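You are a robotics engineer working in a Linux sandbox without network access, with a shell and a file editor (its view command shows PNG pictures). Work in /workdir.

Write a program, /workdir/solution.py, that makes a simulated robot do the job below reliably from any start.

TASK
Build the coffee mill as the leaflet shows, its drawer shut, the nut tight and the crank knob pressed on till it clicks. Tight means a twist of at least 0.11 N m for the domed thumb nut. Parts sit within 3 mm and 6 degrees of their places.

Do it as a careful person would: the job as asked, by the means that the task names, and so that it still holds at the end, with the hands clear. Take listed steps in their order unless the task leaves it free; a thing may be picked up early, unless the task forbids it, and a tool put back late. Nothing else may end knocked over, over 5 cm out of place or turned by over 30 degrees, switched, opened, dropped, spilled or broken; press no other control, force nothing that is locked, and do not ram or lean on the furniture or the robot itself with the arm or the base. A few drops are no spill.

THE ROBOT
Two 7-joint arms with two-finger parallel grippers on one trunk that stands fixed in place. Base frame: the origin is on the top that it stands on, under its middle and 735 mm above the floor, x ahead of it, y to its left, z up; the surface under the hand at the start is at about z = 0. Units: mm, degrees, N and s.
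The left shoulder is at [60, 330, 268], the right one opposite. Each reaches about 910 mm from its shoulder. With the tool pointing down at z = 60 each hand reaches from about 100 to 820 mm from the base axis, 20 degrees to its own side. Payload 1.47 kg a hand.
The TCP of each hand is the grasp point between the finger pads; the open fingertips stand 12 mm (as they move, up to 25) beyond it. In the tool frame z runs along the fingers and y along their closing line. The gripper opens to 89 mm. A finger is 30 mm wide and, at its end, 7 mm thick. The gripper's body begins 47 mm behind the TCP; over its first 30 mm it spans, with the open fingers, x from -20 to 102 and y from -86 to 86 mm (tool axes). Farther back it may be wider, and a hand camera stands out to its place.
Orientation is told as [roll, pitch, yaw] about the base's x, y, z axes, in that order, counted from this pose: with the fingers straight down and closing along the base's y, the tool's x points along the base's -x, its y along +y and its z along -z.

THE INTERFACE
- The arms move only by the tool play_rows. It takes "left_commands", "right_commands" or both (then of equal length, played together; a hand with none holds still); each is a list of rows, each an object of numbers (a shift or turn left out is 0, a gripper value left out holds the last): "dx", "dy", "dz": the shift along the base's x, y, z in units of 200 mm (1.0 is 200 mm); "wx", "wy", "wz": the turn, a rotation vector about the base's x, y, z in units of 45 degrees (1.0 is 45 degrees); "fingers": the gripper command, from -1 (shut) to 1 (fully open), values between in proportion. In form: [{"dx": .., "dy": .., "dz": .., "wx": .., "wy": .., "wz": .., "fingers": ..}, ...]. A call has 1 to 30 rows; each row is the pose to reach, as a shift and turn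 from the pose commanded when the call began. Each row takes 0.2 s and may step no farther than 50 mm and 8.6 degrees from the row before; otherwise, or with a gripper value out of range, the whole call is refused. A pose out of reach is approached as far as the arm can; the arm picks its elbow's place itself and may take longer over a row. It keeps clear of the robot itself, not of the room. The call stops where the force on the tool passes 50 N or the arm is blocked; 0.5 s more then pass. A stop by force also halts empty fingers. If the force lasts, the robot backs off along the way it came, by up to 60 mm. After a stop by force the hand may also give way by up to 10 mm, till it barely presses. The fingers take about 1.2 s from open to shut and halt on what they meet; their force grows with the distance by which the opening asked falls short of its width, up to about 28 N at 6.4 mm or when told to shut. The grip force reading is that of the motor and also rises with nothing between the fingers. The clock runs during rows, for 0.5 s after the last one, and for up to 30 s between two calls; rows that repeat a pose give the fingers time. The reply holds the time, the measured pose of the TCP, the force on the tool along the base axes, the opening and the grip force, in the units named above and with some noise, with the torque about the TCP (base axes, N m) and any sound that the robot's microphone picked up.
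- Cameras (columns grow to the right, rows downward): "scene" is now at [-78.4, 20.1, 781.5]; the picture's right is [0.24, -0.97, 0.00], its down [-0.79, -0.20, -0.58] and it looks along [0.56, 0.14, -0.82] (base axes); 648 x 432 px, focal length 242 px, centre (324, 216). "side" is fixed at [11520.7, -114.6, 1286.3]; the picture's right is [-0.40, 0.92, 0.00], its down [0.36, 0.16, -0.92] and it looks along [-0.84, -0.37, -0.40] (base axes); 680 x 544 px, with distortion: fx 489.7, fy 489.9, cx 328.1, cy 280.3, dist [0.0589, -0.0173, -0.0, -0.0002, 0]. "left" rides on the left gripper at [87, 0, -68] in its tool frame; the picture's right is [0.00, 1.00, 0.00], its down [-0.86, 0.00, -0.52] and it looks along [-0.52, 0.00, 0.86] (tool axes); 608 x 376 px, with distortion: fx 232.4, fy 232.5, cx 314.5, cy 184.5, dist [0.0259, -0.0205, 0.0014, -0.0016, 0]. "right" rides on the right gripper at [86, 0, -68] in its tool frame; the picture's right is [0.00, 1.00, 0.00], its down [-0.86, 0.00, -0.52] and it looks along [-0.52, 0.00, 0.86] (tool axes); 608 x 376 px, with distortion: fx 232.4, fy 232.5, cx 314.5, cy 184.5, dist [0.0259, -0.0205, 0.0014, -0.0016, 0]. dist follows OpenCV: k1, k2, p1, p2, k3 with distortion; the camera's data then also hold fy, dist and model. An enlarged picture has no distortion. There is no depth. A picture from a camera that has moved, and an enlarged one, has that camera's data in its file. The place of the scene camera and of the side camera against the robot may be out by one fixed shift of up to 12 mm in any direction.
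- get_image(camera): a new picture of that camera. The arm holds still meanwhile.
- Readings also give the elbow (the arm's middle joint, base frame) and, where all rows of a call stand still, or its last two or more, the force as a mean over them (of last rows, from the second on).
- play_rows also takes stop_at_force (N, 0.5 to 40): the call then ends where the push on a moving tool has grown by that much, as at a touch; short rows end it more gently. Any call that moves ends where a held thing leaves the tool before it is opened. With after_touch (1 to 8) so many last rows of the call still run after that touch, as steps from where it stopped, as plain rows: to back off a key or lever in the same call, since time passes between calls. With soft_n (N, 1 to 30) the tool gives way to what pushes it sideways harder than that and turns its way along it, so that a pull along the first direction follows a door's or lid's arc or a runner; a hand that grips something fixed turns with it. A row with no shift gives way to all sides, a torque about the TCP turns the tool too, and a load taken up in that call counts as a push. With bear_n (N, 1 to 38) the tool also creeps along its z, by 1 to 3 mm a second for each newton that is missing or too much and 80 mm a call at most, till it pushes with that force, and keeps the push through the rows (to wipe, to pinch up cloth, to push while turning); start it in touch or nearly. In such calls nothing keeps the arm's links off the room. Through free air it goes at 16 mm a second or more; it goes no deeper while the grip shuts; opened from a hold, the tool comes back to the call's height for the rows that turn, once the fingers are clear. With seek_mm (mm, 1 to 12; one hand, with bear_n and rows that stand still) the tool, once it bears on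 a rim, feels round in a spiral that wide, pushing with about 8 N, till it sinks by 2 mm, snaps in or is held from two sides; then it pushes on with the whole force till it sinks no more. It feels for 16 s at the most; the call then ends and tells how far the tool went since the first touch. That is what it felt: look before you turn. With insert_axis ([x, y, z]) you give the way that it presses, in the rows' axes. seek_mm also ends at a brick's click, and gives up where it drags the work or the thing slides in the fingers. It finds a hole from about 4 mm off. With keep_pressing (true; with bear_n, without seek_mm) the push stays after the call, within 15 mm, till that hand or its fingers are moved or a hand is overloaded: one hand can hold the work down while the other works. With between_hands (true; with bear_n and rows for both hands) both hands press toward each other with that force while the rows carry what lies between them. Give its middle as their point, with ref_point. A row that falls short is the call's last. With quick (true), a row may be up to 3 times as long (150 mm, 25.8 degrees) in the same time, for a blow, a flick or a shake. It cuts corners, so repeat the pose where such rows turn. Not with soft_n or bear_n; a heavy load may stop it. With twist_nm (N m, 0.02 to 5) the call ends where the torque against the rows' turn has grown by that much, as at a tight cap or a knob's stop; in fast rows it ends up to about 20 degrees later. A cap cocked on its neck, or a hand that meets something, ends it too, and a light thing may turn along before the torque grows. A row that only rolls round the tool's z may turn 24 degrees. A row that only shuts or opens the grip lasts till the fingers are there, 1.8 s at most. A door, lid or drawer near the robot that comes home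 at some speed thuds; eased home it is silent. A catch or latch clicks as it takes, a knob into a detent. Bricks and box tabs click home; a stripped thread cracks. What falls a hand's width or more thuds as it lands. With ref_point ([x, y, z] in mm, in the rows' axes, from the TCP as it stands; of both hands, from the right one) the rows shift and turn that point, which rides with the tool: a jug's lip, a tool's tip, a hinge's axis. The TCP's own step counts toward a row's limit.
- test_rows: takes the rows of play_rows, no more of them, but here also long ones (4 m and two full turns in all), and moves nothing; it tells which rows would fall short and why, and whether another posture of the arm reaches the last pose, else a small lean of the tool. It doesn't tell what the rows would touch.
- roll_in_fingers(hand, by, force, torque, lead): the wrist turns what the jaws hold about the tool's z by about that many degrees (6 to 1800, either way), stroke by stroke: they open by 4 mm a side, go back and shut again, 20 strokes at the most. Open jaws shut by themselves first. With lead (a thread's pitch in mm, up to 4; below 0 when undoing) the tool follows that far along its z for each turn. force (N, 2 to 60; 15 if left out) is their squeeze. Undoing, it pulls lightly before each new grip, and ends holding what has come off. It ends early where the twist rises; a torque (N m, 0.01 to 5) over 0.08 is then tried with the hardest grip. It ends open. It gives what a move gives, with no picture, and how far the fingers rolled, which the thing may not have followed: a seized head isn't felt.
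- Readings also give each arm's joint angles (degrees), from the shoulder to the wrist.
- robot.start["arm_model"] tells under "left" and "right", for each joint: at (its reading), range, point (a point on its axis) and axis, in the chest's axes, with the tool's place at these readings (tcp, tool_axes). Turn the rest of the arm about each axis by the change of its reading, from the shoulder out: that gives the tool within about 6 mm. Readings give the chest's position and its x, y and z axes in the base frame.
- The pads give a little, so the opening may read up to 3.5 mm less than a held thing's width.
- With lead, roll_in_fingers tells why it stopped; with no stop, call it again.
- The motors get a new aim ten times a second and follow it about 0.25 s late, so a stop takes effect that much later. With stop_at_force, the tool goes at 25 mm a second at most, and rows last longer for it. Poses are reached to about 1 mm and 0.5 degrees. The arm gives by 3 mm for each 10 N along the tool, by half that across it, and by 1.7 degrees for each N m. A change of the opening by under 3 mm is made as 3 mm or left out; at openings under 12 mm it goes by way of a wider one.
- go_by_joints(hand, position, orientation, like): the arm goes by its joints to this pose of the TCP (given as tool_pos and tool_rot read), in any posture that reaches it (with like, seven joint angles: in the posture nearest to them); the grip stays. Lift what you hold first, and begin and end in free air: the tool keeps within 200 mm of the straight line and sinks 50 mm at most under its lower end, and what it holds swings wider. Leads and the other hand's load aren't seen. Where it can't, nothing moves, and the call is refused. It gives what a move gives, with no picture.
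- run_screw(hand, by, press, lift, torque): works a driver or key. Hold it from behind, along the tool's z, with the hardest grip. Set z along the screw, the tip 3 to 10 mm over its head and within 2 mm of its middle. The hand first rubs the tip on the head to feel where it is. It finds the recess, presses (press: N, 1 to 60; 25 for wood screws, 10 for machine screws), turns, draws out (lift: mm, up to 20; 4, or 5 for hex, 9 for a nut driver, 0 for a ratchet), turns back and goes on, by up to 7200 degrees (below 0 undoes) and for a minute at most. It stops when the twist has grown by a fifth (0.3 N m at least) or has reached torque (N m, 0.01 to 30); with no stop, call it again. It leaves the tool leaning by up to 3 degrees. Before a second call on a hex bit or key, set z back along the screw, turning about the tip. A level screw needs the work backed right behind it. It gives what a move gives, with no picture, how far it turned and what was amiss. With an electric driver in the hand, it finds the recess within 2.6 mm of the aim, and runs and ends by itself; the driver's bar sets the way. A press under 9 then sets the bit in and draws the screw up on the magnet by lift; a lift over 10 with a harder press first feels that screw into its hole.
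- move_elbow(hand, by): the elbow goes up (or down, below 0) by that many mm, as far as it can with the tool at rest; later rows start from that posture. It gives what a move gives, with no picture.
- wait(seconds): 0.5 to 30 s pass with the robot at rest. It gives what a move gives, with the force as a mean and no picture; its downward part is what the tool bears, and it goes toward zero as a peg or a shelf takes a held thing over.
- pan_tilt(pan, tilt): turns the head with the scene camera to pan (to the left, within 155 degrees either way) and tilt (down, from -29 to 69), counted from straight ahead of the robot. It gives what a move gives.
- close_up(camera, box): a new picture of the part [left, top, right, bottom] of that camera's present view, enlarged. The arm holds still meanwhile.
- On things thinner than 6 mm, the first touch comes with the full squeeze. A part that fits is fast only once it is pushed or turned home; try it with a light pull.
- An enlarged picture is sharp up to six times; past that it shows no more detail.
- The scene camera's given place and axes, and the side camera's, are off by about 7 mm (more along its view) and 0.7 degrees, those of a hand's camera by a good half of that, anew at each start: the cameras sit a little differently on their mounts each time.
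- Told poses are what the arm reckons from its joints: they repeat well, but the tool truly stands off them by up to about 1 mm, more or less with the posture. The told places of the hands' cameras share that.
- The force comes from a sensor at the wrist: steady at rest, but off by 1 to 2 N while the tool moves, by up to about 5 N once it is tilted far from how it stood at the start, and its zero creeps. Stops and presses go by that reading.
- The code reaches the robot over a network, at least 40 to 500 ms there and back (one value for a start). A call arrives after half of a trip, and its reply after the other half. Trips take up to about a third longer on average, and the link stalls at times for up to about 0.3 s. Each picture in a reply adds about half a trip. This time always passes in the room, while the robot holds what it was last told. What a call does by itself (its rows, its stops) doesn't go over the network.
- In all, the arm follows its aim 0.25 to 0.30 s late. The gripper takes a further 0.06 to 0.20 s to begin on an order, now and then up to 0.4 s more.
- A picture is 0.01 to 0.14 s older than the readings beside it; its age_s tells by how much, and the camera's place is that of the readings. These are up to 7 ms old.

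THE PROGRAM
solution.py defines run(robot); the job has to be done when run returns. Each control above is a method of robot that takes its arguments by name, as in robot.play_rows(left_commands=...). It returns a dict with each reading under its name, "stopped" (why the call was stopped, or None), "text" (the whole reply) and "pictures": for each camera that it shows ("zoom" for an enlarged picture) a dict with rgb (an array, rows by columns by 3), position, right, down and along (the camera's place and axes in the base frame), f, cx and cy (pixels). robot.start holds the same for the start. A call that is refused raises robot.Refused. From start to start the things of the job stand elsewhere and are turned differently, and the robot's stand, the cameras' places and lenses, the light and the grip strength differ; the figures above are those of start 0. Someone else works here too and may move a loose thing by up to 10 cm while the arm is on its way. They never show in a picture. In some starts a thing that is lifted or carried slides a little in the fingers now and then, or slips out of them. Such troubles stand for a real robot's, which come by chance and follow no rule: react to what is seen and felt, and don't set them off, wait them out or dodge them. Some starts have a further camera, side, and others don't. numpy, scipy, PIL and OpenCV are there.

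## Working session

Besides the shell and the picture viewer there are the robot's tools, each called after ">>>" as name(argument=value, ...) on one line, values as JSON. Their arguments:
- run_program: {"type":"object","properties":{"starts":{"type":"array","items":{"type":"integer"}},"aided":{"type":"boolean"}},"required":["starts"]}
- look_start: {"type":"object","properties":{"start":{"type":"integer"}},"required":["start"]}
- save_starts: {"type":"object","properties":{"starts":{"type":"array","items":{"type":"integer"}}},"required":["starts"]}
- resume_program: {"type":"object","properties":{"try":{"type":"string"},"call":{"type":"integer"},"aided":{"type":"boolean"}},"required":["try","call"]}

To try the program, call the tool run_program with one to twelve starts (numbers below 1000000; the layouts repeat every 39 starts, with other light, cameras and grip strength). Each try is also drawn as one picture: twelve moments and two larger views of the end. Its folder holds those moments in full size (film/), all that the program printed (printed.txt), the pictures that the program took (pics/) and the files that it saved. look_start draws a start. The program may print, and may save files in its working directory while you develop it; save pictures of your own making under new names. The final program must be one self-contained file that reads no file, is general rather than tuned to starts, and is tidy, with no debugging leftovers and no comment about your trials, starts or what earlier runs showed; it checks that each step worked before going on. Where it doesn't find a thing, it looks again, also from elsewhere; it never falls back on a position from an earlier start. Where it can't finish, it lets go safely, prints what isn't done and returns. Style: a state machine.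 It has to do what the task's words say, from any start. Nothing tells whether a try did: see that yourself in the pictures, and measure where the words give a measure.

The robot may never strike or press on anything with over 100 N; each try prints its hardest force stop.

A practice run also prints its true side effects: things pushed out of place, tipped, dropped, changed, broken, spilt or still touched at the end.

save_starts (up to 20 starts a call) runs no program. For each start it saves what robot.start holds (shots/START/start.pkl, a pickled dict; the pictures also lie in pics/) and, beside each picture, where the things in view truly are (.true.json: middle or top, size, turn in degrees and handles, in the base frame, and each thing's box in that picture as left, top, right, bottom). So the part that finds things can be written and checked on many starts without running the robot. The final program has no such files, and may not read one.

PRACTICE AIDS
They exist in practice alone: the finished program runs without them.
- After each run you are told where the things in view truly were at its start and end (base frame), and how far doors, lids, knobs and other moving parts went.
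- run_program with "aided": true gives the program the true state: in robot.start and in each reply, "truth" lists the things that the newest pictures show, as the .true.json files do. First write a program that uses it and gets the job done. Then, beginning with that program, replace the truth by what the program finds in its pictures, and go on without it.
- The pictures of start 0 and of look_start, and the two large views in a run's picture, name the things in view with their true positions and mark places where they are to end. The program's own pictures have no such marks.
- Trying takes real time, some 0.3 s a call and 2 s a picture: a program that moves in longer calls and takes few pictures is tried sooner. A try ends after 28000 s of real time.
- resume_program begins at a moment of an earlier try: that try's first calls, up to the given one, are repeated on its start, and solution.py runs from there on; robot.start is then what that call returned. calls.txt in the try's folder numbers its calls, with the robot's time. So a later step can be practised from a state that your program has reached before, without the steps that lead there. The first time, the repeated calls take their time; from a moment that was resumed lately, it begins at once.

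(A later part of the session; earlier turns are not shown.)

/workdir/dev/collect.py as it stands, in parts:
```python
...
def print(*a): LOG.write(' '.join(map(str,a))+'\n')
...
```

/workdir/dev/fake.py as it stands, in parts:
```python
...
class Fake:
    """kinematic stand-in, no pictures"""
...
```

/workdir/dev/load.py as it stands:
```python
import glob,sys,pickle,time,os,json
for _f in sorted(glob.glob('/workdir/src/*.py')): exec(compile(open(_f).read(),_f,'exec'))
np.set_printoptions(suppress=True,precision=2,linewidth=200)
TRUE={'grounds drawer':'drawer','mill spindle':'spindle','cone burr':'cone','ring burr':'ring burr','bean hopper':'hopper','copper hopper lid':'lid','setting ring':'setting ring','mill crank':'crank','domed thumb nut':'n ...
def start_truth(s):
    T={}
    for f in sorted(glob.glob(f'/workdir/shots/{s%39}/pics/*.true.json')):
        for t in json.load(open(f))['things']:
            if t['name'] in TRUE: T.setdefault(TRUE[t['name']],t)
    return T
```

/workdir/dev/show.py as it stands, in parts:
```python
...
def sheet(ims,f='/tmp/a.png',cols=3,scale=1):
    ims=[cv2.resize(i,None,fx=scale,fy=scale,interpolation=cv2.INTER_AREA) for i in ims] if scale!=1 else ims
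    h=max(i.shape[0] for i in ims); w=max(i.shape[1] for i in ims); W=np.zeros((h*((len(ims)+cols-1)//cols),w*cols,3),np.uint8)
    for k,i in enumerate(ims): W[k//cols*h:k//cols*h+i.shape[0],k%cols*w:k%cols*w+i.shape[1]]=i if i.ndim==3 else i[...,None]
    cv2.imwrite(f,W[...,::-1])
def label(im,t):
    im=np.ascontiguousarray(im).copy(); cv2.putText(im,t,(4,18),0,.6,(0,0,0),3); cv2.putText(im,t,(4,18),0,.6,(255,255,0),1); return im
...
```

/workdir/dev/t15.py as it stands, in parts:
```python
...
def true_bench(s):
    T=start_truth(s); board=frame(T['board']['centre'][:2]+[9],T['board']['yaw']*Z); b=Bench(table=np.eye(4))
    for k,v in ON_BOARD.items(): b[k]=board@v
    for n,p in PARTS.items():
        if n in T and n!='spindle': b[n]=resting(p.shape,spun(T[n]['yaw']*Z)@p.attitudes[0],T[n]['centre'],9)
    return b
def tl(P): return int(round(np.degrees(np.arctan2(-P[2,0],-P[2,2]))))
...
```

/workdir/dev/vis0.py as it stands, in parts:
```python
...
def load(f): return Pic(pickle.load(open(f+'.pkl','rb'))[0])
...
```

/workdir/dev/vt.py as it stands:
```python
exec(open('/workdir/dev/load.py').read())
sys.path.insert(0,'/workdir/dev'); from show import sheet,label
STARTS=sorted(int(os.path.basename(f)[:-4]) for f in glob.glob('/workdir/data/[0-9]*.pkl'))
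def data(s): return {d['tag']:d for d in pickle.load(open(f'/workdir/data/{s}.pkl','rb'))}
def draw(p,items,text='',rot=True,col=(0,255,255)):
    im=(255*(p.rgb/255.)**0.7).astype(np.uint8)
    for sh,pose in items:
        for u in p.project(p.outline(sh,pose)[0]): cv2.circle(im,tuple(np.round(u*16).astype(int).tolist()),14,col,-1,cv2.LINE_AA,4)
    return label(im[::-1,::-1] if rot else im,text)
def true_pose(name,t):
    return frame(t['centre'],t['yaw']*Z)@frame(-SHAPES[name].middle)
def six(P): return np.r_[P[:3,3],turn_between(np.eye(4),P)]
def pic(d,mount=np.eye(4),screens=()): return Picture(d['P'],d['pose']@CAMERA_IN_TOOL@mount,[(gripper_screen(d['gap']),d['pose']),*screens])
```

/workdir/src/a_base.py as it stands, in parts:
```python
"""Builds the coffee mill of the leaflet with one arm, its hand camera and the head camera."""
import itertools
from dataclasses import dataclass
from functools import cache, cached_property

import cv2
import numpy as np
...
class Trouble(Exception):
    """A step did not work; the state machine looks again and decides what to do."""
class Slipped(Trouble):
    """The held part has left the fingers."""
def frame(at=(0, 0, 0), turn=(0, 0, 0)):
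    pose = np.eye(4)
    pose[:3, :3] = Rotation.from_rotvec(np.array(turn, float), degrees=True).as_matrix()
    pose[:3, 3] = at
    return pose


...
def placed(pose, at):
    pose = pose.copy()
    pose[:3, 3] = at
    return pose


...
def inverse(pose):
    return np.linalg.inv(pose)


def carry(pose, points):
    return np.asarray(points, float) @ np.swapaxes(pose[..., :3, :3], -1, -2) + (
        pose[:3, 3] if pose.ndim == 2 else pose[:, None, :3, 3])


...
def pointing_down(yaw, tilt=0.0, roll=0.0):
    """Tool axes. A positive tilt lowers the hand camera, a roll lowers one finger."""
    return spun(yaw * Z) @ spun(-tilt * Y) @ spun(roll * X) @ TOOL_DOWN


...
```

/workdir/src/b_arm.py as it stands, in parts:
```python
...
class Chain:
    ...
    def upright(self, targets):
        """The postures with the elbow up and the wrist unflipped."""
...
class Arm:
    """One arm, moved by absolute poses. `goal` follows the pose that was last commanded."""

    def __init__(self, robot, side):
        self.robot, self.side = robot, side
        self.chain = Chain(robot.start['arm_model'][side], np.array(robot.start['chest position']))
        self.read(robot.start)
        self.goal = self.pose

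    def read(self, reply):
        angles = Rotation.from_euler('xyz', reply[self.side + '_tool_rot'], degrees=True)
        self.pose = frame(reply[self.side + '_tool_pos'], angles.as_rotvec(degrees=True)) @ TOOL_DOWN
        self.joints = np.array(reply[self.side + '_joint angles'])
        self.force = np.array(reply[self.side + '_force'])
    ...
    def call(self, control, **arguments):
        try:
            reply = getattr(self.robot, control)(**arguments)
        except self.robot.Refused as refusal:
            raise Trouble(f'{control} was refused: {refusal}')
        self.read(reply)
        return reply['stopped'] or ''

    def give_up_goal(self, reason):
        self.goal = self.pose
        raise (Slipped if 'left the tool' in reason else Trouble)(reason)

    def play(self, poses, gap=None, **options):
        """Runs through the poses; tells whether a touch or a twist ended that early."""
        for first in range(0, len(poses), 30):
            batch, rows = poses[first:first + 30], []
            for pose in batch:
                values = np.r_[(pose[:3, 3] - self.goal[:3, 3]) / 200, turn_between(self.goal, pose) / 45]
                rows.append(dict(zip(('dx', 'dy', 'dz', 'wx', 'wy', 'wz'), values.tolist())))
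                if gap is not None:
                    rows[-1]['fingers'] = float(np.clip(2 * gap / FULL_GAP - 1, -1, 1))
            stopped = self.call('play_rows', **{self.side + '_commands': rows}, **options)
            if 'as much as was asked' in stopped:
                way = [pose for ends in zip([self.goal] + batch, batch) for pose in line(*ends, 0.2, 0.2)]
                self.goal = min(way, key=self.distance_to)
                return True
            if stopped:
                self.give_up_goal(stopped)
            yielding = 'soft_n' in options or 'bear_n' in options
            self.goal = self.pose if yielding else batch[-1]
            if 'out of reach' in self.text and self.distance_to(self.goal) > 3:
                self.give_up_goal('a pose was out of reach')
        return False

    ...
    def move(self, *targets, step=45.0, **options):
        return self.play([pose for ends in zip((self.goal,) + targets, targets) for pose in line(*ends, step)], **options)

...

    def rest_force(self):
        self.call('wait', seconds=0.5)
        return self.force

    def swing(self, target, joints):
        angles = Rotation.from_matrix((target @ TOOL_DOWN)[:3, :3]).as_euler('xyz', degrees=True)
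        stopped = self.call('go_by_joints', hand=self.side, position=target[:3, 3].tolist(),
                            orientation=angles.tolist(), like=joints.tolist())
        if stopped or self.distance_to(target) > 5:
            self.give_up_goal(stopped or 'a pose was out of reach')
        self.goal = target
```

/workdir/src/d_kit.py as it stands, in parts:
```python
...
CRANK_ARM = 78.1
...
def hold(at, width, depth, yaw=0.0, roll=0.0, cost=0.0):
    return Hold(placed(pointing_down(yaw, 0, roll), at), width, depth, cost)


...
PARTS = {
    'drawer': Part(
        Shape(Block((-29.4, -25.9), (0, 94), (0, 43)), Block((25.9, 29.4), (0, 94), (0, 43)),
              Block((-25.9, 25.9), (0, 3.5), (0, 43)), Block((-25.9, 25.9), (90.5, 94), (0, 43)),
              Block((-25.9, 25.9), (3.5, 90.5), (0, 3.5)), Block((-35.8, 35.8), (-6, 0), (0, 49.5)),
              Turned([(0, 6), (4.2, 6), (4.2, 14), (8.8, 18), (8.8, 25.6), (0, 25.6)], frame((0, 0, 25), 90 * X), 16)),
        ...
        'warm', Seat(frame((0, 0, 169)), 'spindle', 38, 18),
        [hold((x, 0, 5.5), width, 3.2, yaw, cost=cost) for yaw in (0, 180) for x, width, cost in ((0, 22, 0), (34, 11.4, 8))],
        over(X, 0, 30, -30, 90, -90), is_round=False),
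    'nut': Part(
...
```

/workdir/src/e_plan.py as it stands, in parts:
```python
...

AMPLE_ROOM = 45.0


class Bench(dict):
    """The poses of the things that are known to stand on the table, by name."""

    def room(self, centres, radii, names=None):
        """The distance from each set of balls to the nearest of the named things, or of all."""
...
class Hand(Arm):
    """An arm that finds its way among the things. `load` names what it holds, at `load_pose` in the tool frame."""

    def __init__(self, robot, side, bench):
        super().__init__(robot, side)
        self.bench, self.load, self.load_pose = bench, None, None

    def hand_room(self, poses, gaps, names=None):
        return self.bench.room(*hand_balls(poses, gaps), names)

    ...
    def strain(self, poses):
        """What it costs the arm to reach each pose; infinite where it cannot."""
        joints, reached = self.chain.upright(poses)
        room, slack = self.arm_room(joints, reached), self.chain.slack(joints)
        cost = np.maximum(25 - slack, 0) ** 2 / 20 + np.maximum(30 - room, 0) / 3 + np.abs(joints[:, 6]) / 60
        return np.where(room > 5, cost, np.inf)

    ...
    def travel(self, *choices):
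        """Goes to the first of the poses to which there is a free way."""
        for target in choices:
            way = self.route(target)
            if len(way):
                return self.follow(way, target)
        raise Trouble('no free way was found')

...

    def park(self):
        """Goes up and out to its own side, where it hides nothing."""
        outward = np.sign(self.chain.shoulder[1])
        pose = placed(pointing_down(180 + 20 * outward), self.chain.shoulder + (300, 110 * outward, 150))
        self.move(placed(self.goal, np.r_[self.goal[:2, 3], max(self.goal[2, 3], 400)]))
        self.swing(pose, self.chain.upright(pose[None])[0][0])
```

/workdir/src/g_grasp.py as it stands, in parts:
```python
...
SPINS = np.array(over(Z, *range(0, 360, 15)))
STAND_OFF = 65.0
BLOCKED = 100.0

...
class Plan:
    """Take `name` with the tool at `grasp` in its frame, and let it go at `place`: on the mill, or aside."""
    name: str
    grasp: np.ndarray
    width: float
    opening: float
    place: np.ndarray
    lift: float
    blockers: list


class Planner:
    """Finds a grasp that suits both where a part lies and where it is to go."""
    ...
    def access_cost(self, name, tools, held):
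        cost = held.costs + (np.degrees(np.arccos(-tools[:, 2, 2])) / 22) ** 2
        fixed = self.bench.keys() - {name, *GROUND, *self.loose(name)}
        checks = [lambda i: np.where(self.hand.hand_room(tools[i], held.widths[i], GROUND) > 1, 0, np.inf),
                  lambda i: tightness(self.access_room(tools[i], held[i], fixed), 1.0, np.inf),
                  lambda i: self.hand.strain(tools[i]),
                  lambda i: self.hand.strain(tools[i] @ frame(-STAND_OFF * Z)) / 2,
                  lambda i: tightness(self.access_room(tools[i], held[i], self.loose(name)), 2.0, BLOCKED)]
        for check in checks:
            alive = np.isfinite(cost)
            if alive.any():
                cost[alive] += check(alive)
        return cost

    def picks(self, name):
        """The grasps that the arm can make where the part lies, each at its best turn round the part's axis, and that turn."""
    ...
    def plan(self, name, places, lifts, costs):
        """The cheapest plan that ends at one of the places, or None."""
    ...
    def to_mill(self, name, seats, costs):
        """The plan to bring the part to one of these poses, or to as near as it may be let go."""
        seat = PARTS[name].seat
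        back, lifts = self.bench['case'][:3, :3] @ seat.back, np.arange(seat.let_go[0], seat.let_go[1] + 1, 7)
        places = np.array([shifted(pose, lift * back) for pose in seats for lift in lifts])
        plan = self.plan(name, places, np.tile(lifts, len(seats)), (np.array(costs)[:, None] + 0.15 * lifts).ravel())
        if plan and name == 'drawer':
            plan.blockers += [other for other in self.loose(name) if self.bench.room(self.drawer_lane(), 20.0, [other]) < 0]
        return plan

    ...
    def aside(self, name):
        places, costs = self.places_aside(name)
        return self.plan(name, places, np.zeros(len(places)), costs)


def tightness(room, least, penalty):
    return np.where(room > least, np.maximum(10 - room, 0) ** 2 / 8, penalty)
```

View /workdir/start0/pics/000_scene.png

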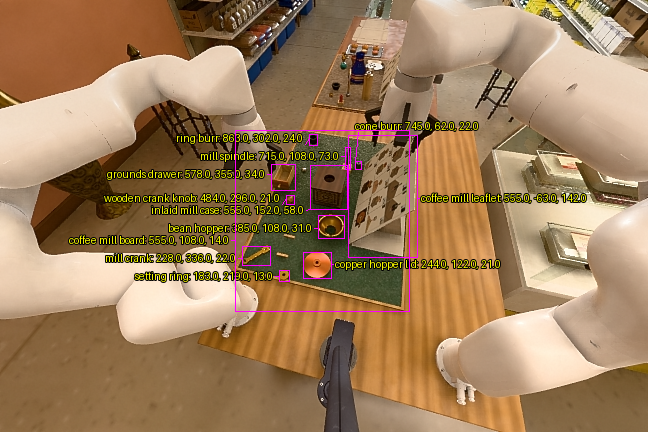

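```bash
cd /workdir; cat dev/exp.py dev/e014.py; cat dev/t6.py; cat dev/collect.py; ls runs | tail -30
```

```text
import sys,pickle,glob,time; T0=time.time()
exec(open('/workdir/src/a_base.py').read()); exec(open('/workdir/src/b_arm.py').read())
from PIL import Image
np.set_printoptions(suppress=True,precision=2,linewidth=200)
class Spy:
    def __init__(s,robot):
        s.r=robot; s.Refused=robot.Refused; s.T={}; s.n=0; s.side='left'
        s.start=dict(robot.start)
        if 'arm_model' not in s.start: s.start['arm_model']=pickle.load(open('/workdir/shots/0/start.pkl','rb'))['arm_model']
        s.tag=''
    def __getattr__(s,name):
        def f(**kw):
            r=getattr(s.r,name)(**kw); s.n+=1
            for t in r.get('truth',[]) or []: s.T[t['name']]=t
            h=s.side
            if name not in('get_image','close_up'):
                extra=[l for l in r['text'].split('\n') if l and not l.startswith(('time','left_','right_','chest','head','stopped')) and 'joints allow' not in l and 'stops so far' not in l]
                st=r['stopped']; st='' if not st else 'TOUCH' if 'as much as was asked' in st else st
                h=kw.get('hand') or ('right' if 'right_commands' in kw else 'left'); print(s.n,'%.0fs'%(time.time()-T0),h[0],name[:5],s.tag,'t',r['time'],r[h+'_tool_pos'],r[h+'_tool_rot'],'F',r[h+'_force'],'M',r[h+'_moment'],'gap',r[h+'_finger_gap'],st,*extra); s.tag=''
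            return r
        return f
    def show(s,*names):
        for n in names:
            for k,t in s.T.items():
                if n in k.split()[-1] or n==k: print('   TRUE',k,t['centre'],'yaw',t['yaw'],'tilt',t['tilt'],t['foot_top_z'])
def snap(A,pt=None,size=None,name=None):
    if pt is None: r=A.robot.get_image(camera=A.side); P=r['pictures'][A.side]
    else:
        v=carry(inverse(A.pose@CAMERA_IN_TOOL),pt); u=232.4*v[:2]/v[2]+[314.5,184.5]; hw=max(232.4*size/2/v[2],31)
        r=A.robot.close_up(camera=A.side,box=[int(k) for k in (max(0,u[0]-hw*1.6),max(0,u[1]-hw),min(608,u[0]+hw*1.6),min(376,u[1]+hw))]); P=r['pictures']['zoom']
    if name: Image.fromarray(P['rgb']).save(name+'.png'); pickle.dump((P,r.get('truth'),A.pose),open(name+'.pkl','wb'))
def T(p,yaw,tilt=0,roll=0): return placed(pointing_down(yaw,tilt,roll),p)
def over(A,G,z,gap=None):
    if A.goal[2,3]<z-1: A.move(shifted(A.goal,(z-A.goal[2,3])*Z),gap=gap)
    H=shifted(G,(z-G[2,3])*Z); q,ok=A.chain.upright(H[None]); assert ok[0]; A.swing(H,q[0])
def pick(A,G,op,z=260,lift=30):
    over(A,G,z); A.move(shifted(G,35*Z),gap=op); A.grip(op); assert not A.feel(G,5,5); A.settle(G,1.2); A.grip(0); A.move(shifted(G,lift*Z))
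FZ=8.7
exec(open('/workdir/dev/exp.py').read())
def run(robot):
    S=Spy(robot); A=Arm(S,'left'); B=Arm(S,'right'); B.move(placed(B.goal,[400,-330,380]))
    print('--- drawer')
    G=T([544.7+25,353.8,FZ+26+finger_reach(59)],180); pick(A,G,80,300,45)
    face=152.1+52
    P=T([555.3,face+69+8,G[2,3]+11.1],90)
    A.move(shifted(P,[0,50,34]),P); A.settle(P); S.tag='insert'
    assert not A.feel(shifted(P,-54*Y),3)
    A.grip(75); A.move(shifted(A.goal,50*Z)); snap(A); S.show('drawer','case')
    Q=T([555.5,face+23+26+15+15,FZ+22+24],270)
    over(A,Q,200); A.grip(0); A.move(shifted(Q,30*Z)); assert not A.feel(Q,5); snap(A,name='released')
    S.tag='push'; A.feel(placed(Q,[555.5,face+26+15-8,Q[2,3]]),4,3); A.rest_force(); snap(A,name='pushed'); S.show('drawer','case')
    A.move(shifted(A.goal,15*Y)); A.move(shifted(A.goal,150*Z),gap=89); snap(A,name='after'); S.show('drawer','case')
    print('--- cone nearer')
    G=T([745.8,60.8,FZ+13+4.6],180,-18)@frame([0,0,-(finger_reach(20)-3)])
    pick(A,G,40,260,160); d=np.array([420-745.8,260-60.8,0]); A.move(shifted(G,d+160*Z),shifted(G,d+10*Z)); A.feel(shifted(G,d-3*Z),3,2); A.grip(45); A.move(shifted(G,d+60*Z)); snap(A); S.show('cone')
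    print('--- ring burr nearer')
    G=T([863.4,301.3,FZ+17],180,-40)@frame([0,0,-(finger_reach(40)-12)])
    pick(A,G,65,260,60); d=np.array([650-863.4,355-301.3,0]); A.move(shifted(G,d+60*Z),shifted(G,d+10*Z)); A.feel(shifted(G,d-3*Z),3,2); A.grip(65); A.move(shifted(G,d+60*Z)); snap(A); S.show('ring burr')
    print('--- spindle')
    G=T([715.6,106.8,FZ+127-40+finger_reach(10)],270); pick(A,G,35,220,110)
    P=placed(G,[555.5,152.1,G[2,3]+110]); A.move(P); P[2,3]=G[2,3]+83; A.settle(P); S.tag='insert'
    A.feel(shifted(P,-30*Z),5,2); A.grip(40); A.move(shifted(A.goal,60*Z)); snap(A,[555.5,152.1,170],90,'sp_rel'); S.show('spindle','case')
    print('--- cone')
    G=T([420,260,FZ+15+finger_reach(20)],180); pick(A,G,45,260); snap(A,carry(A.pose,[0,0,25]),70,'cone_held'); S.show('cone')
    P=T([555.5,152.1,196+4+15+finger_reach(20)],180); A.move(placed(G,[420,260,P[2,3]+15]),shifted(P,15*Z)); snap(A,P[:3,3]-30*Z,90,'cone_over'); A.settle(P); S.tag='down'
    A.feel(shifted(P,-89*Z),4,3); snap(A,name='cone_down'); S.show('cone','spindle'); A.grip(45); A.move(shifted(P,10*Z)); snap(A,[555.5,152.1,120],110,'cone_done'); S.show('cone','spindle')
    print('--- ring burr')
    G=T([650,355,FZ+21+finger_reach(40)],180); pick(A,G,65,260); snap(A,carry(A.pose,[0,0,25]),70,'rb_held'); S.show('ring burr')
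    P=T([555.5,152.1,196+4+21+finger_reach(40)],180); A.move(placed(G,[650,355,P[2,3]+15]),shifted(P,15*Z)); A.move(shifted(P,-70*Z)); A.settle(A.goal); S.tag='down'
    A.feel(shifted(P,-95*Z),4,3); snap(A,name='rb_down'); S.show('ring burr','spindle'); A.grip(60); A.move(shifted(P,10*Z)); snap(A,[555.5,152.1,120],110,'rb_done'); S.show('ring burr','cone','spindle')
exec(open('/workdir/dev/vt.py').read())
CAL=pickle.load(open('/workdir/data/cal.pkl','rb'))
for s in [int(a) for a in sys.argv[1:]] or STARTS:
    D=data(s); T=start_truth(s); c,m=CAL[s]; board=c@inverse(CASE_ON_BOARD); t=time.time()
    scr=[(SHAPES['case'],c),(SHAPES['easel'],board@EASEL_ON_BOARD),(SHAPES['stand'],board@STAND_ON_BOARD),(SHAPES['spindle'],board@STAND_ON_BOARD@frame((0,0,18)))]
    ps=[pic(D['survey%d'%i],m,scr) for i in range(3)]; o=[]
    places=carry(board,grid(np.arange(-440,440,3.),np.arange(-330,120,3.),[0]))
    for n in ('hopper','lid','drawer','crank','setting ring','knob','ring burr','cone','nut'):
        part=PARTS[n]
        tum=spun(part.tumbles[0]); sym=part.is_round and lean(tum)<1
        turns=[spun(a*Z)@tum for a in ([0] if sym else np.arange(0,360,min(15,330/part.shape.radius)))]
        F=[]
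        for p in ps: F+=search(p,part.shape,part.tone,turns,places[p.contains(p.project(places))][:,:2],9)
        if n not in T or not F: o.append(n+' ?'); continue
        F.sort(key=lambda e:-e[0]); good=[norm(carry(P,part.shape.middle)[:2]-T[n]['centre'][:2])<11 for _,P in F]
        k=good.index(True) if any(good) else -1
        o.append('%s %s%.2f/%.2f'%(n[:4],'' if k==0 else '#%d '%k,F[k][0],max([e[0] for e,g in zip(F,good) if not g]+[0])))
        if k>=0:
            for p in ps: p.screens.append((part.shape,F[k][1]))
    print(s,*o,round(time.time()-t),sep='|')
exec(open('/workdir/dev/load.py').read())
T0=time.time(); LOG=open('log.txt','w',1)
def print(*a): LOG.write(' '.join(map(str,a))+'\n')
def run(robot):
    T={TRUE[t['name']]:t for t in robot.start['truth'] if t['name'] in TRUE}
    s=int(os.getcwd().split('start')[-1]); T={**start_truth(s),**T}
    bench=Bench(); case=frame(T['case']['centre'][:2]+[9],T['case']['yaw']*Z); board=case@inverse(CASE_ON_BOARD)
    bench['case']=case; bench['easel']=board@EASEL_ON_BOARD; bench['stand']=board@STAND_ON_BOARD; bench['spindle']=bench['stand']@frame((0,0,18))
    hands={k:Hand(robot,k,bench) for k in('left','right')}
    for h in hands.values():
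        def spy(control,_c=h.call,_h=h,**k):
            t=time.time(); r=_c(control,**k); print('  ',control,round(time.time()-t,1),_h.text[:12].strip(),_h.pose[:3,3],_h.joints); return r
        h.call=spy; h.park()
    A=hands['left' if case[1,3]>0 else 'right']; out=[]
    def keep(tag,r,cam):
        out.append(dict(tag=tag,P=r['pictures'][cam],pose=A.pose,gap=A.gap,truth=r.get('truth'),side=A.side)); print(tag,round(time.time()-T0),time.strftime('%T'))
    def zoom(tag,pt,size):
        v=carry(inverse(A.pose@CAMERA_IN_TOOL),pt); u=232.4*v[:2]/v[2]+[314.5,184.5]; hw=max(232.4*size/2/v[2],31.5)
        keep(tag,robot.close_up(camera=A.side,box=[int(k) for k in (max(0,u[0]-hw*1.617),max(0,u[1]-hw),min(608,u[0]+hw*1.617),min(376,u[1]+hw))]),'zoom')
    robot.pan_tilt(pan=0,tilt=53); keep('scene',robot.get_image(camera='scene'),'scene')
    R=case[:3,:3]
    for i,d in enumerate([(0,.7,-.7),(.6,.2,-.8),(-.6,.2,-.8),(0,-.1,-1)]):
        p=carry(case,[0,0,60]); A.face(p,260,R@d,['case']); print(A.joints,A.goal[:3,3]); zoom('cal%d'%i,p,190)
        if i==0 and s%3==0: zoom('leaflet',carry(board,[0,143,135]),330)
    for i,x in enumerate((-255,0,255)):
        p=carry(board,[x,-110,0]); A.face(p,400,R@[0,0,-1]); print(A.joints,A.goal[:3,3]); zoom('survey%d'%i,p,420)
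        for k,t in T.items():
            b=carry(inverse(board),t['centre'])
            if k in PARTS and np.clip(round(b[0]/255),-1,1)==i-1: zoom('zoom %s'%k,np.array(t['centre'])+np.random.randn(3)*3,160 if k in('drawer','crank','hopper','lid','spindle') else 100)
    pickle.dump(out,open('/workdir/data/%d.pkl'%s,'wb'))
025_start1
025_start19
025_start2
025_start27
026_start1
026_start19
026_start2
026_start27
027_start10
027_start12
027_start21
027_start23
027_start24
027_start25
027_start3
027_start30
027_start36
027_start37
027_start6
027_start8
028_start1
028_start19
028_start2
028_start27
028_start30
028_start36
028_start6
028_start8
029_start1
029_start30
```

```bash
cd /workdir; python3 - <<'E'
exec(open('/workdir/dev/load.py').read())
for s in range(39):
    T=start_truth(s); b=frame(T['board']['centre'][:2]+[9],T['board']['yaw']*Z)
    o=[]
    for n in PARTS:
        if n in T:
            c=carry(inverse(b),T[n]['centre']); o.append('%s %d,%d'%(n[:4],c[0],c[1]))
    c=carry(inverse(b),T['case']['centre']) if 'case' in T else None
    print(s,T['board']['centre'][:2],T['board']['yaw'],*o,sep=' | ')
E
```

```text
0 | [555.0, 108.0] | 180.0 | draw -23,-247 | spin -160,0 | cone -190,45 | ring -308,-194 | hopp 170,0 | lid 311,-13 | sett 372,-110 | cran 327,-227 | nut -102,-182 | knob 71,-188
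1 | [555.0, 108.0] | 180.0 | draw -7,-174 | spin -160,0 | cone -302,-1 | ring -200,-60 | hopp 150,-16 | lid 314,11 | sett 311,-240 | cran 179,-136 | nut 215,-253 | knob 281,-115
2 | [545.0, -158.0] | 0.0 | draw -142,-178 | spin -160,0 | cone -330,-37 | ring -260,-83 | hopp 148,-17 | lid 321,-21 | sett 47,-242 | cran 353,-192 | nut 127,-169 | knob 85,-139
3 | [545.0, -108.0] | 0.0 | draw -143,-149 | spin -160,0 | cone -280,-8 | ring -160,-248 | hopp 169,-23 | lid 337,39 | sett -13,-270 | cran -12,-252 | nut 251,-82 | knob 54,-161
4 | [555.0, 108.0] | -180.0 | draw -114,-192 | spin -160,0 | cone -327,14 | ring -251,-234 | hopp 170,0 | lid 306,58 | sett 318,-258 | cran 137,-121 | nut 130,-254 | knob 180,-260
5 | [545.0, -108.0] | 0.0 | draw 0,-186 | spin -160,0 | cone -294,-16 | ring -166,-169 | hopp 170,0 | lid 331,59 | sett 98,-226 | cran 283,-104 | nut 94,-104 | knob 374,-171
6 | [545.0, -108.0] | 0.0 | draw -191,-150 | spin -160,0 | cone -93,-3 | ring -313,-138 | hopp 165,-15 | lid 294,69 | sett -76,-265 | cran 343,-150 | nut 6,-144 | knob -18,-272
7 | [545.0, -108.0] | 0.0 | draw -292,-105 | spin -160,0 | cone -121,2 | ring -80,-261 | hopp 148,-17 | lid 336,15 | sett 160,-145 | cran 97,-236 | nut 328,-184 | knob 194,-233
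8 | [555.0, 108.0] | 180.0 | draw -133,-97 | spin -160,0 | cone -230,10 | ring -364,-154 | hopp 170,0 | lid 309,19 | sett 167,-148 | cran 82,-206 | nut 276,-70 | knob 361,-99
9 | [545.0, -108.0] | 0.0 | draw -97,-185 | spin -160,0 | cone -316,59 | ring -195,-150 | hopp 160,11 | lid 305,-9 | sett 81,-166 | cran 82,-231 | nut 11,-212 | knob 362,-121
10 | [545.0, -108.0] | 0.0 | draw -99,-216 | spin -160,0 | cone -323,51 | ring -227,-107 | hopp 162,-19 | lid 310,5 | sett 57,-159 | cran 186,-142 | nut 75,-245 | knob 323,-197
11 | [545.0, -108.0] | 0.0 | draw -131,-212 | spin -160,0 | cone -325,0 | ring -296,-138 | hopp 170,0 | lid 330,-1 | sett 278,-209 | cran 7,-189 | nut 72,-253 | knob 69,-151
12 | [545.0, -108.0] | 0.0 | draw -224,-172 | spin -160,0 | cone -107,29 | ring -39,-208 | hopp 170,0 | lid 333,-9 | sett 203,-104 | cran 111,-270 | nut 88,-165 | knob 32,-167
13 | [545.0, -108.0] | 0.0 | draw -69,-214 | spin -160,0 | cone -270,-22 | ring -242,-176 | hopp 153,-10 | lid 315,29 | sett 326,-78 | cran 60,-169 | nut 228,-210 | knob 50,-265
14 | [555.0, 108.0] | -180.0 | draw -12,-204 | spin -160,0 | cone -300,-2 | ring -172,-252 | hopp 185,-23 | lid 347,28 | sett 137,-255 | cran 253,-135 | nut 368,-171 | knob 234,-246
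15 | [555.0, 108.0] | -180.0 | draw -167,-223 | spin -160,0 | cone -118,-25 | ring -245,-170 | hopp 170,0 | lid 310,13 | sett 330,-245 | cran 171,-134 | nut 361,-192 | knob 43,-238
16 | [545.0, -108.0] | 0.0 | draw -150,-209 | spin -160,0 | cone -304,47 | ring -356,-150 | hopp 170,0 | lid 290,27 | sett 265,-267 | cran 14,-211 | nut 126,-213 | knob 190,-245
17 | [545.0, -108.0] | 0.0 | draw -280,-193 | spin -160,0 | cone -327,-8 | ring -326,-70 | hopp 135,-27 | lid 264,-30 | sett 102,-169 | cran 247,-178 | nut -45,-156 | knob 45,-228
18 | [545.0, -108.0] | 0.0 | draw -277,-165 | spin -160,0 | cone -340,24 | ring -188,-59 | hopp 159,-30 | lid 343,38 | sett 99,-220 | cran -115,-212 | nut 83,-275 | knob 224,-189
19 | [555.0, 108.0] | 180.0 | draw -122,-188 | spin -160,0 | cone -243,41 | ring -337,-176 | hopp 188,0 | lid 320,-16 | sett 109,-234 | cran 239,-110 | nut -7,-242 | knob 332,-220
20 | [555.0, 108.0] | 180.0 | draw -52,-198 | spin -160,0 | cone -255,41 | ring -205,-206 | hopp 149,-17 | lid 293,2 | sett 347,-108 | cran 95,-226 | nut 279,-79 | knob 215,-205
21 | [555.0, 108.0] | -180.0 | draw -144,-124 | spin -160,0 | cone -332,13 | ring -268,-225 | hopp 151,-9 | lid 322,67 | sett 227,-200 | cran 45,-246 | nut 283,-168 | knob 304,-88
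22 | [555.0, 108.0] | -180.0 | draw -152,-235 | spin -160,0 | cone -254,45 | ring -168,-53 | hopp 139,-3 | lid 290,67 | sett 340,-187 | cran 323,-203 | nut 99,-229 | knob -22,-202
23 | [545.0, -158.0] | 0.0 | draw -135,-222 | spin -160,0 | cone -295,70 | ring -332,-103 | hopp 144,9 | lid 283,45 | sett 203,-225 | cran 201,-167 | nut 7,-249 | knob 48,-189
24 | [545.0, -108.0] | 0.0 | draw -278,-199 | spin -160,0 | cone -326,-11 | ring -51,-245 | hopp 187,8 | lid 329,20 | sett 29,-253 | cran 350,-146 | nut 53,-164 | knob 352,-218
25 | [555.0, 108.0] | 180.0 | draw -196,-87 | spin -160,0 | cone -291,43 | ring -55,-146 | hopp 170,0 | lid 320,32 | sett 101,-95 | cran 335,-157 | nut 117,-246 | knob 164,-158
26 | [545.0, -108.0] | 0.0 | draw -363,-151 | spin -160,0 | cone -334,16 | ring -63,-170 | hopp 170,0 | lid 331,-36 | sett 112,-160 | cran 118,-219 | nut 134,-94 | knob 37,-250
27 | [545.0, -108.0] | 0.0 | draw -349,-90 | spin -160,0 | cone -194,38 | ring -51,-198 | hopp 150,-32 | lid 347,-8 | sett 45,-223 | cran 60,-246 | nut 204,-153 | knob 76,-155
28 | [545.0, -108.0] | 0.0 | draw -115,-207 | spin -160,0 | cone -337,26 | ring -284,-69 | hopp 170,0 | lid 295,-17 | sett 196,-197 | cran 70,-251 | nut 64,-146 | knob 102,-154Traceback (most recent call last):
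  File "<stdin>", line 3, in <module>
KeyError: 'board'
```

```bash
cd /workdir; python3 - <<'E'
exec(open('/workdir/dev/vt.py').read())
ims=[]
for s in STARTS:
    D=data(s)
    if 'zoom nut' in D:
        im=D['zoom nut']['P']['rgb']; h,w=im.shape[:2]; ims.append(label(cv2.resize(im[h//2-80:h//2+80,w//2-80:w//2+80],None,fx=1.5,fy=1.5),str(s)))
print(im.shape, data(1)['survey0']['P']['rgb'].shape, data(1)['survey0']['P']['f'])
sheet(ims,cols=6)
d=pickle.load(open('/workdir/shots/5/start.pkl','rb')); print({k:{a:b for a,b in v.items() if a!='rgb'} for k,v in d['pictures'].items()})
E
ls runs/021*/ runs/020*/ runs/023*/; grep -h "roll" runs/021*/printed.txt | cut -c1-420 | head
```

```text
(378, 608, 3) (378, 608, 3) 394.6
{'scene': {'position': array([-78.4, -22.9, 782.3]), 'right': array([-0.27, -0.96,  0.  ]), 'down': array([-0.78,  0.22, -0.59]), 'along': array([ 0.56, -0.16, -0.81]), 'f': 260.6, 'cx': 324.0, 'cy': 216.0, 'age_s': 0.127}, 'right': {'position': array([ 272.2, -292.2,  453.7]), 'right': array([-0.,  1.,  0.]), 'down': array([ 0.85, -0.  ,  0.52]), 'along': array([ 0.52,  0.  , -0.85]), 'f': 232.4, 'cx': 314.5, 'cy': 184.5, 'fy': 232.5, 'dist': array([ 0.03, -0.02,  0.  , -0.  ,  0.  ]), 'model': 'radial', 'age_s': 0.125}, 'left': {'position': array([304. ,  -8.5, 465.4]), 'right': array([-0.,  1., -0.]), 'down': array([0.86, 0.  , 0.52]), 'along': array([ 0.52, -0.  , -0.86]), 'f': 232.4, 'cx': 314.5, 'cy': 184.5, 'fy': 232.5, 'dist': array([ 0.03, -0.02,  0.  , -0.  ,  0.  ]), 'model': 'radial', 'age_s': 0.126}, 'side': {'position': array([1713.4,  168.2, 1246.8]), 'right': array([-0.21,  0.98,  0.  ]), 'down': array([ 0.5 ,  0.11, -0.86]), 'along': array([-0.84, -0.18, -0.51]), 'f': 439.0, 'cx': 328.1, 'cy': 280.3, 'fy': 439.2, 'dist': array([ 0.06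, -0.02, -0.  , -0.  ,  0.  ]), 'model': 'radial', 'age_s': 0.114}}
runs/020_start0/:
calls.txt
film
film.png
nut_done.pkl
nut_done.png
nut_down.pkl
nut_down.png
nut_held.pkl
nut_held.png
nut_over.pkl
nut_over.png
nut_roll0.pkl
nut_roll0.png
nut_roll1.pkl
nut_roll1.png
nut_roll2.pkl
nut_roll2.png
pics
printed.txt
solution.py

runs/021_start0/:
calls.txt
film
film.png
holder_in.pkl
holder_in.png
holder_near.pkl
holder_near.png
nut_done.pkl
nut_done.png
nut_roll0.pkl
nut_roll0.png
nut_roll1.pkl
nut_roll1.png
nut_roll2.pkl
nut_roll2.png
pics
printed.txt
solution.py

runs/023_start0/:
calls.txt
end.pkl
end.png
film
film.png
knob_over.pkl
knob_over.png
knob_rel.pkl
knob_rel.png
pics
printed.txt
solution.py
sq0.pkl
sq0.png
sq_0.pkl
sq_0.png
sq_38.pkl
sq_38.png
sq_41.pkl
sq_41.png
sq_44.pkl
sq_44.png
sq_47.pkl
sq_47.png
sq_50.pkl
sq_50.png
8 273s l roll_ roll t 449.4 [555.0, 152.6, 215.9] [0.1, -0.4, -0.5] F [-0.2, -0.1, 0.2] M [0.0, -0.03, 0.0] gap 34.3  fingers rolled: 1080.0 strokes: 7
fingers rolled: 1080.0
10 437s l roll_ roll t 510.6 [554.9, 151.8, 212.9] [-0.2, -0.8, -1.4] F [0.0, -0.2, 0.3] M [0.01, 0.0, -0.01] gap 33.9  fingers rolled: 900.0 strokes: 6
fingers rolled: 900.0
12 534s l roll_ roll t 547.0 [554.3, 152.8, 212.9] [-0.6, 0.5, 128.2] F [0.0, -0.1, 0.1] M [0.0, 0.01, 0.0] gap 33.9 the twist at the wrist rose to the torque asked for fingers rolled: 247.0 strokes: 4
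fingers rolled: 247.0
```

View /tmp/a.png

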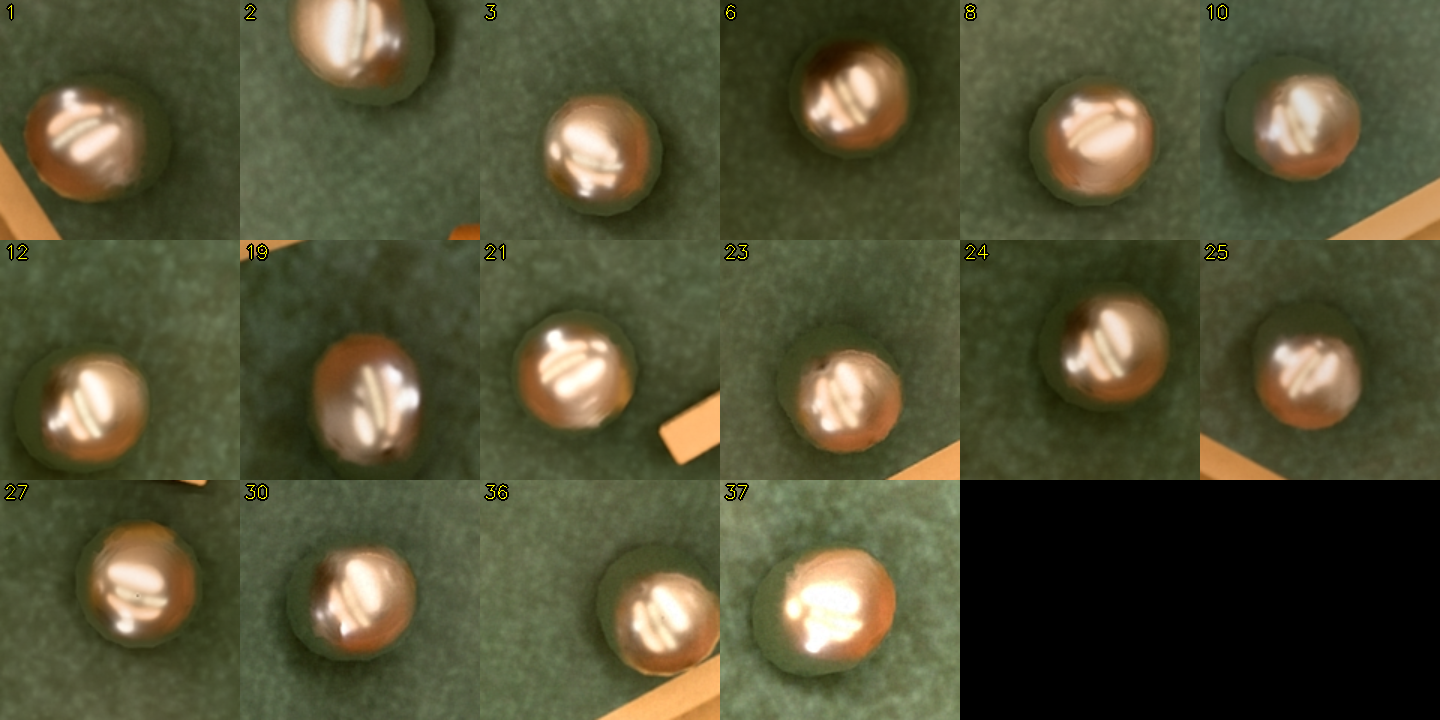

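```bash
cd /workdir; python3 - <<'E'
import re
def sub(f,a,b,n=1):
    s=open(f).read(); assert s.count(a)>=1,(f,a); open(f,'w').write(s.replace(a,b) if n==0 else s.replace(a,b,n))
sub('src/a_base.py','import itertools\nfrom dataclasses import dataclass\n','import itertools\nfrom collections import Counter\nfrom dataclasses import dataclass\nfrom enum import Enum, auto\n')
sub('src/b_arm.py','''    """One arm, moved by absolute poses. `goal` follows the pose that was last commanded."""

    def __init__(self, robot, side):
        self.robot, self.side = robot, side
''','''    """One arm, moved by absolute poses. `goal` follows the pose that was last commanded. `load` names the part that it
    holds, at `load_pose` in the tool frame and with the opening `load_gap`."""

    def __init__(self, robot, side):
        self.robot, self.side = robot, side
        self.load = self.load_pose = self.load_gap = None
''')
sub('src/b_arm.py','''        self.read(reply)
        return reply['stopped'] or ''

    def give_up_goal(self, reason):
        self.goal = self.pose
        raise (Slipped if 'left the tool' in reason else Trouble)(reason)
''','''        self.read(reply)
        stopped = reply['stopped'] or ''
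        if self.load and ('left the tool' in stopped or self.gap < 0.5 * self.load_gap):
            self.goal = self.pose
            raise Slipped(f'the {self.load} slipped out of the fingers')
        return stopped

    def give_up_goal(self, reason):
        self.goal = self.pose
        raise Trouble(reason)
''')
sub('src/b_arm.py','''            if stopped:
                self.give_up_goal(stopped)
            yielding = 'soft_n' in options or 'bear_n' in options
            self.goal = self.pose if yielding else batch[-1]
''','''            if 'left the tool' in stopped:
                self.goal = self.pose
                return self.move(poses[-1], gap=gap, **options)
            if stopped:
                self.give_up_goal(stopped)
            self.goal = batch[-1]
''')
sub('src/b_arm.py','''    def rest_force(self):
        self.call('wait', seconds=0.5)
        return self.force
''','''    def rest(self):
        self.call('wait', seconds=0.5)

    def roll(self, by, **options):
        """Turns what lies between the fingers, stroke by stroke."""
        self.call('roll_in_fingers', hand=self.side, by=by, **options)
        self.goal = self.pose
''')
sub('src/e_plan.py','''    """An arm that finds its way among the things. `load` names what it holds, at `load_pose` in the tool frame."""''','''    """An arm that finds its way among the things."""''')
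sub('src/e_plan.py','self.bench, self.load, self.load_pose = bench, None, None','self.bench = bench')
s=open('src/e_plan.py').read(); i=s.index('    def park(self):')
open('src/e_plan.py','w').write(s[:i]+'''    def choose(self, poses, gaps, names=None, costs=0.0):
        """The pose that is easiest to reach and keeps the hand clear of the named things, also at the stand-off."""
        costs = costs + self.strain(poses) + self.strain(poses @ frame(-STAND_OFF * Z)) / 2
        for back in (0, STAND_OFF / 2, STAND_OFF):
            costs += tightness(self.hand_room(poses @ frame(-back * Z), gaps, names), 1.0, np.inf)
        if not np.isfinite(costs).any():
            raise Trouble('there is no room for the hand')
        return poses[costs.argmin()]

    def park(self):
        """Goes up and out to its own side, where it hides nothing."""
        outward = np.sign(self.chain.shoulder[1])
        pose = placed(pointing_down(180 + 20 * outward), self.chain.shoulder + (300, 110 * outward, 150))
        if 'case' in self.bench:
            self.travel(pose)
        else:
            self.move(placed(self.goal, np.r_[self.goal[:2, 3], max(self.goal[2, 3], 400)]))
            self.swing(pose, self.chain.upright(pose[None])[0][0])
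''')
sub('src/e_plan.py','AMPLE_ROOM = 45.0\n','''AMPLE_ROOM = 45.0
STAND_OFF = 65.0


def tightness(room, least, penalty):
    return np.where(room > least, np.maximum(10 - room, 0) ** 2 / 8, penalty)
''')
sub('src/g_grasp.py','STAND_OFF = 65.0\n','')
s=open('src/g_grasp.py').read(); open('src/g_grasp.py','w').write(s[:s.index('\n\ndef tightness')])
sub('src/g_grasp.py','np.arccos(-tools[:, 2, 2])','np.arccos(np.clip(-tools[:, 2, 2], -1, 1))')
sub('src/g_grasp.py','''    lift: float
    blockers: list
''','''    lift: float
    blockers: list
    is_final: bool = False
''')
sub('src/g_grasp.py','''        if plan and name == 'drawer':
            plan.blockers +=''','''        if plan:
            plan.is_final = True
        if plan and name == 'drawer':
            plan.blockers +=''')
sub('src/d_kit.py',"""for yaw in (0, 180) for x, width, cost in ((0, 22, 0), (34, 11.4, 8))],""","""for yaw in (0, 180) for x, width, cost in ((0, 22, 0), (34, 11.4, 8))]
        + [hold((CRANK_ARM, 0, 17), 7, 5, yaw, cost=60) for yaw in range(0, 360, 30)],""")
E
cat > /tmp/t.py <<'E'
exec(open('/workdir/dev/t15.py').read().split("if __name__")[0])
for s,n in ((8,'lid'),(6,'crank')):
    b=true_bench(s); R=Fake(s); H=Hand(R,'left' if b['case'][1,3]>0 else 'right',b); PL=Planner(H,{})
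    f,sp=PL.picks(n); print(s,n,len(sp),f.costs[:10],[tl(b[n]@q@p) for q,p in zip(sp[:10],f.poses[:10])], b[n][:3,3])
    S=b['case']@PARTS[n].seat.pose; seats=S@SPINS
    pl=PL.to_mill(n,seats,np.zeros(24)); print(pl); print(PL.aside(n))
E
python3 /tmp/t.py
```

```text
8 lid 60 [0.32 1.16 1.76 1.8  2.57 3.3  3.62 3.74 4.14 4.32] [10, 20, 10, 10, 20, 0, -10, 30, -20, 10] [246.  89.   9.]
Plan(name='lid', grasp=array([[ 0.49, -0.87, -0.09,  1.81],
       [-0.85, -0.5 ,  0.15, -3.13],
       [-0.17,  0.  , -0.98, 40.99],
       [ 0.  ,  0.  ,  0.  ,  1.  ]]), width=np.float64(26.2), opening=np.float64(46.2), place=array([[  0.71,  -0.71,   0.  , 555.  ],
       [  0.71,   0.71,   0.  , 153.  ],
       [  0.  ,   0.  ,   1.  , 145.5 ],
       [  0.  ,   0.  ,   0.  ,   1.  ]]), lift=np.float64(0.0), blockers=[], is_final=True)
Plan(name='lid', grasp=array([[ 0.49, -0.87, -0.09,  1.81],
       [-0.85, -0.5 ,  0.15, -3.13],
       [-0.17,  0.  , -0.98, 40.99],
       [ 0.  ,  0.  ,  0.  ,  1.  ]]), width=np.float64(26.2), opening=np.float64(46.2), place=array([[ -0.,  -1.,   0., 435.],
       [  1.,  -0.,   0., 188.],
       [  0.,   0.,   1.,   9.],
       [  0.,   0.,   0.,   1.]]), lift=np.float64(0.0), blockers=[], is_final=False)
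6 crank 116 [65.   66.01 68.52 68.76 69.   69.43 69.48 69.63 69.84 70.57] [-30, -30, -30, 30, -30, -30, -30, -30, -30, -40] [ 896.67 -295.56    9.  ]
Plan(name='crank', grasp=array([[-0.  , -1.  , -0.  , 78.1 ],
       [-0.87,  0.  , -0.5 ,  4.65],
       [ 0.5 ,  0.  , -0.87, 37.05],
       [ 0.  ,  0.  ,  0.  ,  1.  ]]), width=np.float64(7.0), opening=np.float64(27.0), place=array([[   0.26,   -0.97,    0.  ,  545.  ],
       [   0.97,    0.26,    0.  , -153.  ],
       [   0.  ,    0.  ,    1.  ,  178.  ],
       [   0.  ,    0.  ,    0.  ,    1.  ]]), lift=np.float64(0.0), blockers=[], is_final=True)
Plan(name='crank', grasp=array([[-0.  , -1.  , -0.  , 78.1 ],
       [-0.87,  0.  , -0.5 ,  4.65],
       [ 0.5 ,  0.  , -0.87, 37.05],
       [ 0.  ,  0.  ,  0.  ,  1.  ]]), width=np.float64(7.0), opening=np.float64(27.0), place=array([[   0.87,   -0.5 ,    0.  ,  651.61],
       [   0.5 ,    0.87,    0.  , -347.27],
       [   0.  ,    0.  ,    1.  ,    9.  ],
       [   0.  ,    0.  ,    0.  ,    1.  ]]), lift=np.float64(0.0), blockers=[], is_final=False)
```

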